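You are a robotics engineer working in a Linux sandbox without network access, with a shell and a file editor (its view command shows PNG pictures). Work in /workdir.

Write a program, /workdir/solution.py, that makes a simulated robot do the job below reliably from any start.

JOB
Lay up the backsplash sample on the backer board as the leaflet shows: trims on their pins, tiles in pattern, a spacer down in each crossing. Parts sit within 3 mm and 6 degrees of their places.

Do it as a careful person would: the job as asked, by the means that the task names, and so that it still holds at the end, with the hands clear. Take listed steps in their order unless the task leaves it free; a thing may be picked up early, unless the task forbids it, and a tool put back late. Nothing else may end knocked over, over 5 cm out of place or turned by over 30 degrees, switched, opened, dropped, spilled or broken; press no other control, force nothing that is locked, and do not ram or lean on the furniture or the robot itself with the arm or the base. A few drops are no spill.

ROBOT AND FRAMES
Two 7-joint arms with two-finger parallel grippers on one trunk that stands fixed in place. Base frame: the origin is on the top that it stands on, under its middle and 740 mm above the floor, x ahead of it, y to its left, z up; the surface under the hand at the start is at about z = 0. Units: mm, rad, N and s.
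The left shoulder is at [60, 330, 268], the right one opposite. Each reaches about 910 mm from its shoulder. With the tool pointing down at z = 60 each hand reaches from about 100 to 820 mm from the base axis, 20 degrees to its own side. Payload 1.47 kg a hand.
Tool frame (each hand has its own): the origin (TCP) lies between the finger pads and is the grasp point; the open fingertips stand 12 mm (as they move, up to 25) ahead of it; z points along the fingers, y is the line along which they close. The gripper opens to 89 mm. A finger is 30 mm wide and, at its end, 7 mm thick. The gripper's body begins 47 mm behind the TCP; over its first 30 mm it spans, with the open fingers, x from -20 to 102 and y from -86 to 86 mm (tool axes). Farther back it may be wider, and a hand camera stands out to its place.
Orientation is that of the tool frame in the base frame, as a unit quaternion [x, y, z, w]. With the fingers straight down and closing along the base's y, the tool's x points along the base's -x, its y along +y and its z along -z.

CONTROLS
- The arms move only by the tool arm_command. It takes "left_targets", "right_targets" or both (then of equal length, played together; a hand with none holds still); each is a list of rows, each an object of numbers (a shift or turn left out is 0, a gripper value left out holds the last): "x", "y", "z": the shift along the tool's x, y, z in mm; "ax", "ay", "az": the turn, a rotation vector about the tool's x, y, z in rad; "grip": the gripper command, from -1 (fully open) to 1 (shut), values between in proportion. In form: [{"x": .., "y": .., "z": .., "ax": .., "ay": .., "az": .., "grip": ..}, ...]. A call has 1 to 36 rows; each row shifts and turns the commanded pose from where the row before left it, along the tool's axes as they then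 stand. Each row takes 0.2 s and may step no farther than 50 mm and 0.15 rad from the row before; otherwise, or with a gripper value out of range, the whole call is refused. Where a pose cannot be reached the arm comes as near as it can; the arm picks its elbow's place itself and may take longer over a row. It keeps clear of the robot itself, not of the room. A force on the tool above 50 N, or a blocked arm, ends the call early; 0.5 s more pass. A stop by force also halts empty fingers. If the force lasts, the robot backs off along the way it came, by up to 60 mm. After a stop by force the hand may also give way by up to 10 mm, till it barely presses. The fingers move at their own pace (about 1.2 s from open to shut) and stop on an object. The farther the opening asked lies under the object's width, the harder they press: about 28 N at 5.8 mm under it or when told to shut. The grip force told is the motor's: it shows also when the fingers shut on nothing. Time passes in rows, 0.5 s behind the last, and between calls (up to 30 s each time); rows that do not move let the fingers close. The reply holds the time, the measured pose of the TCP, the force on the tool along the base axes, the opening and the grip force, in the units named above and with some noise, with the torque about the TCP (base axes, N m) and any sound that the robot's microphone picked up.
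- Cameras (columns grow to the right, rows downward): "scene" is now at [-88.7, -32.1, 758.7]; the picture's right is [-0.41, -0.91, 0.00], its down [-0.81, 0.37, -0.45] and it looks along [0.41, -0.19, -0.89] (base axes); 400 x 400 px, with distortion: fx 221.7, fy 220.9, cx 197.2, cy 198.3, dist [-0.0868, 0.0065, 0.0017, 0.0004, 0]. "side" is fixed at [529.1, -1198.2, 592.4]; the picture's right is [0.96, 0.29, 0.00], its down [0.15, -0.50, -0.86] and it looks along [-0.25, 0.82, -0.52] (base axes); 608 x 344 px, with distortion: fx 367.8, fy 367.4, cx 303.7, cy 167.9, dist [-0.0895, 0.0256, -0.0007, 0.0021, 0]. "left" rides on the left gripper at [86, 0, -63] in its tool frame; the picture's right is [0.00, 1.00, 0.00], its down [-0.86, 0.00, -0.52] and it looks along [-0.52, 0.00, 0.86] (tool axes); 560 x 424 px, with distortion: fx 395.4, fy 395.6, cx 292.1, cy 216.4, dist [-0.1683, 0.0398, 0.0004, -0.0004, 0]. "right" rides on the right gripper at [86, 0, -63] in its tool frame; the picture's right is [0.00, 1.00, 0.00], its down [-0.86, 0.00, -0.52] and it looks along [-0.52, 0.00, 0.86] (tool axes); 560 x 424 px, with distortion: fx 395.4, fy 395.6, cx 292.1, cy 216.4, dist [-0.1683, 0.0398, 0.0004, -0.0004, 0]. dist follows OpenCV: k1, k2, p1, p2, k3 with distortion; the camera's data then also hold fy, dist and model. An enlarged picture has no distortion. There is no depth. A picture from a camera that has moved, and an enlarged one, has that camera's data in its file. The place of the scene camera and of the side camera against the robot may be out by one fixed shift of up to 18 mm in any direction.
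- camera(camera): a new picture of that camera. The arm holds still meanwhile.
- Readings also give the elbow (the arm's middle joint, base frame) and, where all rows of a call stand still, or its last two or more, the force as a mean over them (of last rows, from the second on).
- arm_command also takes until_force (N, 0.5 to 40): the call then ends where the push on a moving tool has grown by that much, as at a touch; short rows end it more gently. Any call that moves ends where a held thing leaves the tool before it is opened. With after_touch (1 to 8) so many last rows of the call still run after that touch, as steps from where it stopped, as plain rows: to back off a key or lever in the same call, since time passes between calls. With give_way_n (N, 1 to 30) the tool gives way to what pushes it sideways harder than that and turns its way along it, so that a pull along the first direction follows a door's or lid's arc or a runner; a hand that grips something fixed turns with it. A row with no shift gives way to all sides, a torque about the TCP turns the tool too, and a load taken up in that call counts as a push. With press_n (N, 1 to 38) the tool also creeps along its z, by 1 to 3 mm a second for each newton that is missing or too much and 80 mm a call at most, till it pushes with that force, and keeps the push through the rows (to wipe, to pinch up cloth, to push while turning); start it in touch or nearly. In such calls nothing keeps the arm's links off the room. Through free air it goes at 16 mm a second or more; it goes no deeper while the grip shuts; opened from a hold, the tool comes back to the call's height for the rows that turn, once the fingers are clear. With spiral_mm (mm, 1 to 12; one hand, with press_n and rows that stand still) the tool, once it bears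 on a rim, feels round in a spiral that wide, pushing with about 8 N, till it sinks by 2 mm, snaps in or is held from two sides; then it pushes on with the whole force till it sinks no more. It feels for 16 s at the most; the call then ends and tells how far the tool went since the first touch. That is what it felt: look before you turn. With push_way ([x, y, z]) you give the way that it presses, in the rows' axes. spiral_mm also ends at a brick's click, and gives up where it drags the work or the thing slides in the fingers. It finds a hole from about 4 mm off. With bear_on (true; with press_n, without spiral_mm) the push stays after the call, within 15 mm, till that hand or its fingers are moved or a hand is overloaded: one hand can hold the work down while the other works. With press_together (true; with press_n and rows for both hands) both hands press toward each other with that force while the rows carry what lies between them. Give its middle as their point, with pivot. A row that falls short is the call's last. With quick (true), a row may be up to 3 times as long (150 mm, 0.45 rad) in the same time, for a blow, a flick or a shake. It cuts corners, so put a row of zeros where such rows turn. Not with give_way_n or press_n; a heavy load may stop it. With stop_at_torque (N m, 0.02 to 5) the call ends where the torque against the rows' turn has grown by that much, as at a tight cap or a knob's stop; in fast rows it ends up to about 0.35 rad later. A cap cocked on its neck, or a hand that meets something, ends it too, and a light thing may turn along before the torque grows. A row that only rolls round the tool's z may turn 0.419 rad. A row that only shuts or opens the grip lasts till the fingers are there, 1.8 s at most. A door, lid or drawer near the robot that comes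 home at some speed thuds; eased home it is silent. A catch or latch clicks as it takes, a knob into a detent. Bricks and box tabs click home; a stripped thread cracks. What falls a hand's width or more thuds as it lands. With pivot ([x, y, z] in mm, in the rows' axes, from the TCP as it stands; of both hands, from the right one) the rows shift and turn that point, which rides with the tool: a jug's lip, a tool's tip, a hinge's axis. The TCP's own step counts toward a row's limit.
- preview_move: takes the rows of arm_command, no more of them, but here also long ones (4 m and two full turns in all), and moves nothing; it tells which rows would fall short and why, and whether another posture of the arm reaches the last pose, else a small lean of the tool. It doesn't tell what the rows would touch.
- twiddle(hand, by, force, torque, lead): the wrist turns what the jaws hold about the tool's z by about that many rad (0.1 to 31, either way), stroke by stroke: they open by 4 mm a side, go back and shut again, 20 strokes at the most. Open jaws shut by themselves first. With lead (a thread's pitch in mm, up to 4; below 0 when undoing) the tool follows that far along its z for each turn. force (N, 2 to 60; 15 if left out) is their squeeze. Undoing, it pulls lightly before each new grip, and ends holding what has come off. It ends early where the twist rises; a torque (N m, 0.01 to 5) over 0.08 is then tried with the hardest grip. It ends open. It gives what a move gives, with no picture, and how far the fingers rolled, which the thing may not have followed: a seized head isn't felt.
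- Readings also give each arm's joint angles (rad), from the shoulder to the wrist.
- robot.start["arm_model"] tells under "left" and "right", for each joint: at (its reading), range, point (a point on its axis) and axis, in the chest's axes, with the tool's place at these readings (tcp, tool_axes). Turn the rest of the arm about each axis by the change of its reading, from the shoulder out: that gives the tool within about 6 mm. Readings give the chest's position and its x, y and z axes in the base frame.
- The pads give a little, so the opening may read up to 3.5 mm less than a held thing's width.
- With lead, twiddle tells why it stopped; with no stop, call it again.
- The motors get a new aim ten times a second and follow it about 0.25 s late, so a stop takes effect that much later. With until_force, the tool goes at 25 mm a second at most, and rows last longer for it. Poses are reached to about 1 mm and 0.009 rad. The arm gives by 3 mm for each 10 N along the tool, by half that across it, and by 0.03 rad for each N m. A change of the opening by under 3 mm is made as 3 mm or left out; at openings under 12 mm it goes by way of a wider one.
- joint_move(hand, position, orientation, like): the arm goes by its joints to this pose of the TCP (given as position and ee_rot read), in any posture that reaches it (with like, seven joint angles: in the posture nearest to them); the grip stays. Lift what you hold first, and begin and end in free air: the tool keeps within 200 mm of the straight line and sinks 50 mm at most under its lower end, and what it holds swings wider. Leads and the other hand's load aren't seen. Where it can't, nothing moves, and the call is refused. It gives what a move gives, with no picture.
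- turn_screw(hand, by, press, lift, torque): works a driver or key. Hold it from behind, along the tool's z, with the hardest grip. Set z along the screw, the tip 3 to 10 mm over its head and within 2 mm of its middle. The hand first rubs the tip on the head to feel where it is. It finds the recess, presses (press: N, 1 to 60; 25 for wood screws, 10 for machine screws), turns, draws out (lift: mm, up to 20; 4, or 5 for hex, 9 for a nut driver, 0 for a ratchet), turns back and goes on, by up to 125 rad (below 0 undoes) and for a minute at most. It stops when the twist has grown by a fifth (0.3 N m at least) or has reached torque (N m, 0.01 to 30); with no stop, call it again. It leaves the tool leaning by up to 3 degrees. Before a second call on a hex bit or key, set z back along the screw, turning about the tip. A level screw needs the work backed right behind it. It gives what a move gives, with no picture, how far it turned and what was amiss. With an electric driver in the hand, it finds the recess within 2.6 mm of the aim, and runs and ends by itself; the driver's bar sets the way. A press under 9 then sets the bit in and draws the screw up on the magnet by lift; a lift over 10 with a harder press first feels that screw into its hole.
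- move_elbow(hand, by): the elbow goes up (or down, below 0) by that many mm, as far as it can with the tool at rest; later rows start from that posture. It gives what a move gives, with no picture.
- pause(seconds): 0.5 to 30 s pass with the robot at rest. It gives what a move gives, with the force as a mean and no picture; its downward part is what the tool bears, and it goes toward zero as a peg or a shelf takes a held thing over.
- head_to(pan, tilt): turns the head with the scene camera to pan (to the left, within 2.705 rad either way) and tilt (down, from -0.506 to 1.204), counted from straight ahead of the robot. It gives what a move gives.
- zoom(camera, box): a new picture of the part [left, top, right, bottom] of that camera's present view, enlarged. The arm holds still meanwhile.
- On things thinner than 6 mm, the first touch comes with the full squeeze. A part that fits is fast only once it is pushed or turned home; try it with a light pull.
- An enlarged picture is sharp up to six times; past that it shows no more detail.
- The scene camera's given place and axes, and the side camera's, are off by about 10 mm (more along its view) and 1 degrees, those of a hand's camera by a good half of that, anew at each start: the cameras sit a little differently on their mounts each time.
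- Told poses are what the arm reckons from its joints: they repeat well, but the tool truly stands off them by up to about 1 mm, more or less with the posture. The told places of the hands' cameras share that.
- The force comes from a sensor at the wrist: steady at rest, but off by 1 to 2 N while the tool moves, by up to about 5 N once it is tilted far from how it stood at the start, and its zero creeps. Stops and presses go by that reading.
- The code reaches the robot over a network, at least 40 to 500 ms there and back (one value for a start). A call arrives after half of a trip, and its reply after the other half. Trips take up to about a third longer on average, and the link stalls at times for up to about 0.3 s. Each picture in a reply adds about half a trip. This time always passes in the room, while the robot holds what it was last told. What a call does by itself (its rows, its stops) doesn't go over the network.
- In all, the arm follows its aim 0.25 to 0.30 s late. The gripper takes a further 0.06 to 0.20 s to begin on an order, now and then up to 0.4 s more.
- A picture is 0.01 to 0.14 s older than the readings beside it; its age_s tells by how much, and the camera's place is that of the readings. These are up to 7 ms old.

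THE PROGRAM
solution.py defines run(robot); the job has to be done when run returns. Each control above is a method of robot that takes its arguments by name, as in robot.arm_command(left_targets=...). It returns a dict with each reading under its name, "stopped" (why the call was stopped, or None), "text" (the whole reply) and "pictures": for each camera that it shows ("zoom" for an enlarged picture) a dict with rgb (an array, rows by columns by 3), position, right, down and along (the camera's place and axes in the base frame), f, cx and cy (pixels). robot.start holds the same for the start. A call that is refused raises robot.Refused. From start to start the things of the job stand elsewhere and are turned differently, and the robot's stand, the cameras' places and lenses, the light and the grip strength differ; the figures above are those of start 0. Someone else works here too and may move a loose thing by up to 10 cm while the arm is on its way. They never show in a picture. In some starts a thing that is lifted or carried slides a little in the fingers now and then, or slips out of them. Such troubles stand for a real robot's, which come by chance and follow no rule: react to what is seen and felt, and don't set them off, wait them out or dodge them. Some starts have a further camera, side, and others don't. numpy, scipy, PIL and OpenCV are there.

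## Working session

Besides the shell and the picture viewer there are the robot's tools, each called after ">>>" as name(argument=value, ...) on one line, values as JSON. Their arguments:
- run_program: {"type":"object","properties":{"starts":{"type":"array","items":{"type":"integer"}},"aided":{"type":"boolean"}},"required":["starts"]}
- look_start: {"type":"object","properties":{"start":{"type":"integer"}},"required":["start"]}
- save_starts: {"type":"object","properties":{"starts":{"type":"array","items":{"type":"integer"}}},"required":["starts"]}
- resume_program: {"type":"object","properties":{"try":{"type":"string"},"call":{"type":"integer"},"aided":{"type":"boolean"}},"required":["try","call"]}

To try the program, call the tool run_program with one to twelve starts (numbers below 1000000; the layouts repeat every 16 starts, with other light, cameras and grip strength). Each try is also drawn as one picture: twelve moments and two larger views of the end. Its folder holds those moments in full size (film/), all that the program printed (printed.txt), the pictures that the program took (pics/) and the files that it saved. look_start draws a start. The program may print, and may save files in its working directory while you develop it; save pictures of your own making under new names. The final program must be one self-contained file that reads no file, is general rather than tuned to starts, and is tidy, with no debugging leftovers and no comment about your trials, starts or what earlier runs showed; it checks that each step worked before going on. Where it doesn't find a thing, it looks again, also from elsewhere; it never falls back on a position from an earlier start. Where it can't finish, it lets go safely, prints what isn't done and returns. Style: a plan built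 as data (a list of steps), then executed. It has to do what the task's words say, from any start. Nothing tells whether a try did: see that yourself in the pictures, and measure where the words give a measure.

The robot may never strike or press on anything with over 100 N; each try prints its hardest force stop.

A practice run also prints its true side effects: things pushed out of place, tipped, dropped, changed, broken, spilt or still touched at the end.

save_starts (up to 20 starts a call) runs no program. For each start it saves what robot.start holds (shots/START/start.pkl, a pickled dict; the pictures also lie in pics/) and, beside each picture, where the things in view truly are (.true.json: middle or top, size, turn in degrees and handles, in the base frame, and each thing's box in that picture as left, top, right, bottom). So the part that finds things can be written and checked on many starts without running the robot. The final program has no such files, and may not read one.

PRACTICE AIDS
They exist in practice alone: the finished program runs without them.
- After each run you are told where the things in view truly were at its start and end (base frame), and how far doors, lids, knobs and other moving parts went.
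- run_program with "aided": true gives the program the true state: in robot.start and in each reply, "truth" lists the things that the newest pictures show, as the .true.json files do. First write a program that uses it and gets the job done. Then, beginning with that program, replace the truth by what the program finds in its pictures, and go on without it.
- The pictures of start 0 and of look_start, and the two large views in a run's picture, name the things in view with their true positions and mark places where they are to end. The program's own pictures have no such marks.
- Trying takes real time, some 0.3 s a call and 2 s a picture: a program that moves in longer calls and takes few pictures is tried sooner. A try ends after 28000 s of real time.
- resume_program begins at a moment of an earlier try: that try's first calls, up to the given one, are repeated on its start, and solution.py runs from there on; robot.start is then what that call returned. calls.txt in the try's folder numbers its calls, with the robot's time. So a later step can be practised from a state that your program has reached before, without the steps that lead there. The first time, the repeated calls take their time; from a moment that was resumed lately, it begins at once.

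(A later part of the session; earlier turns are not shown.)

View /tmp/v.png

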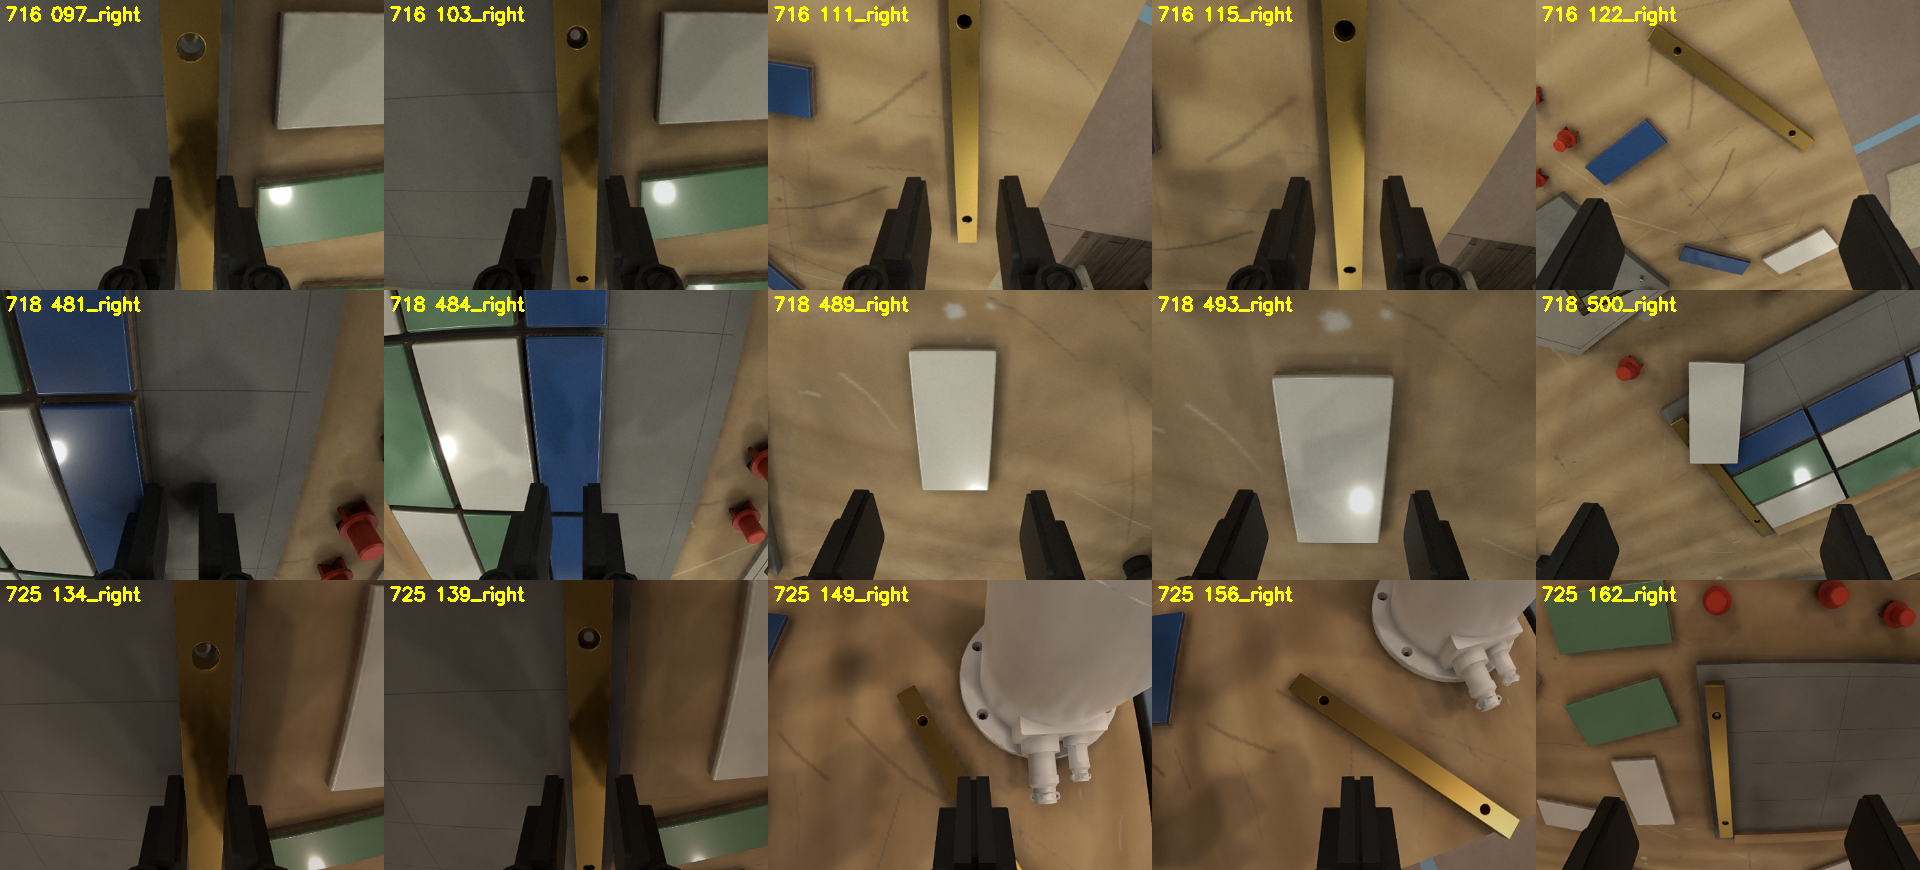

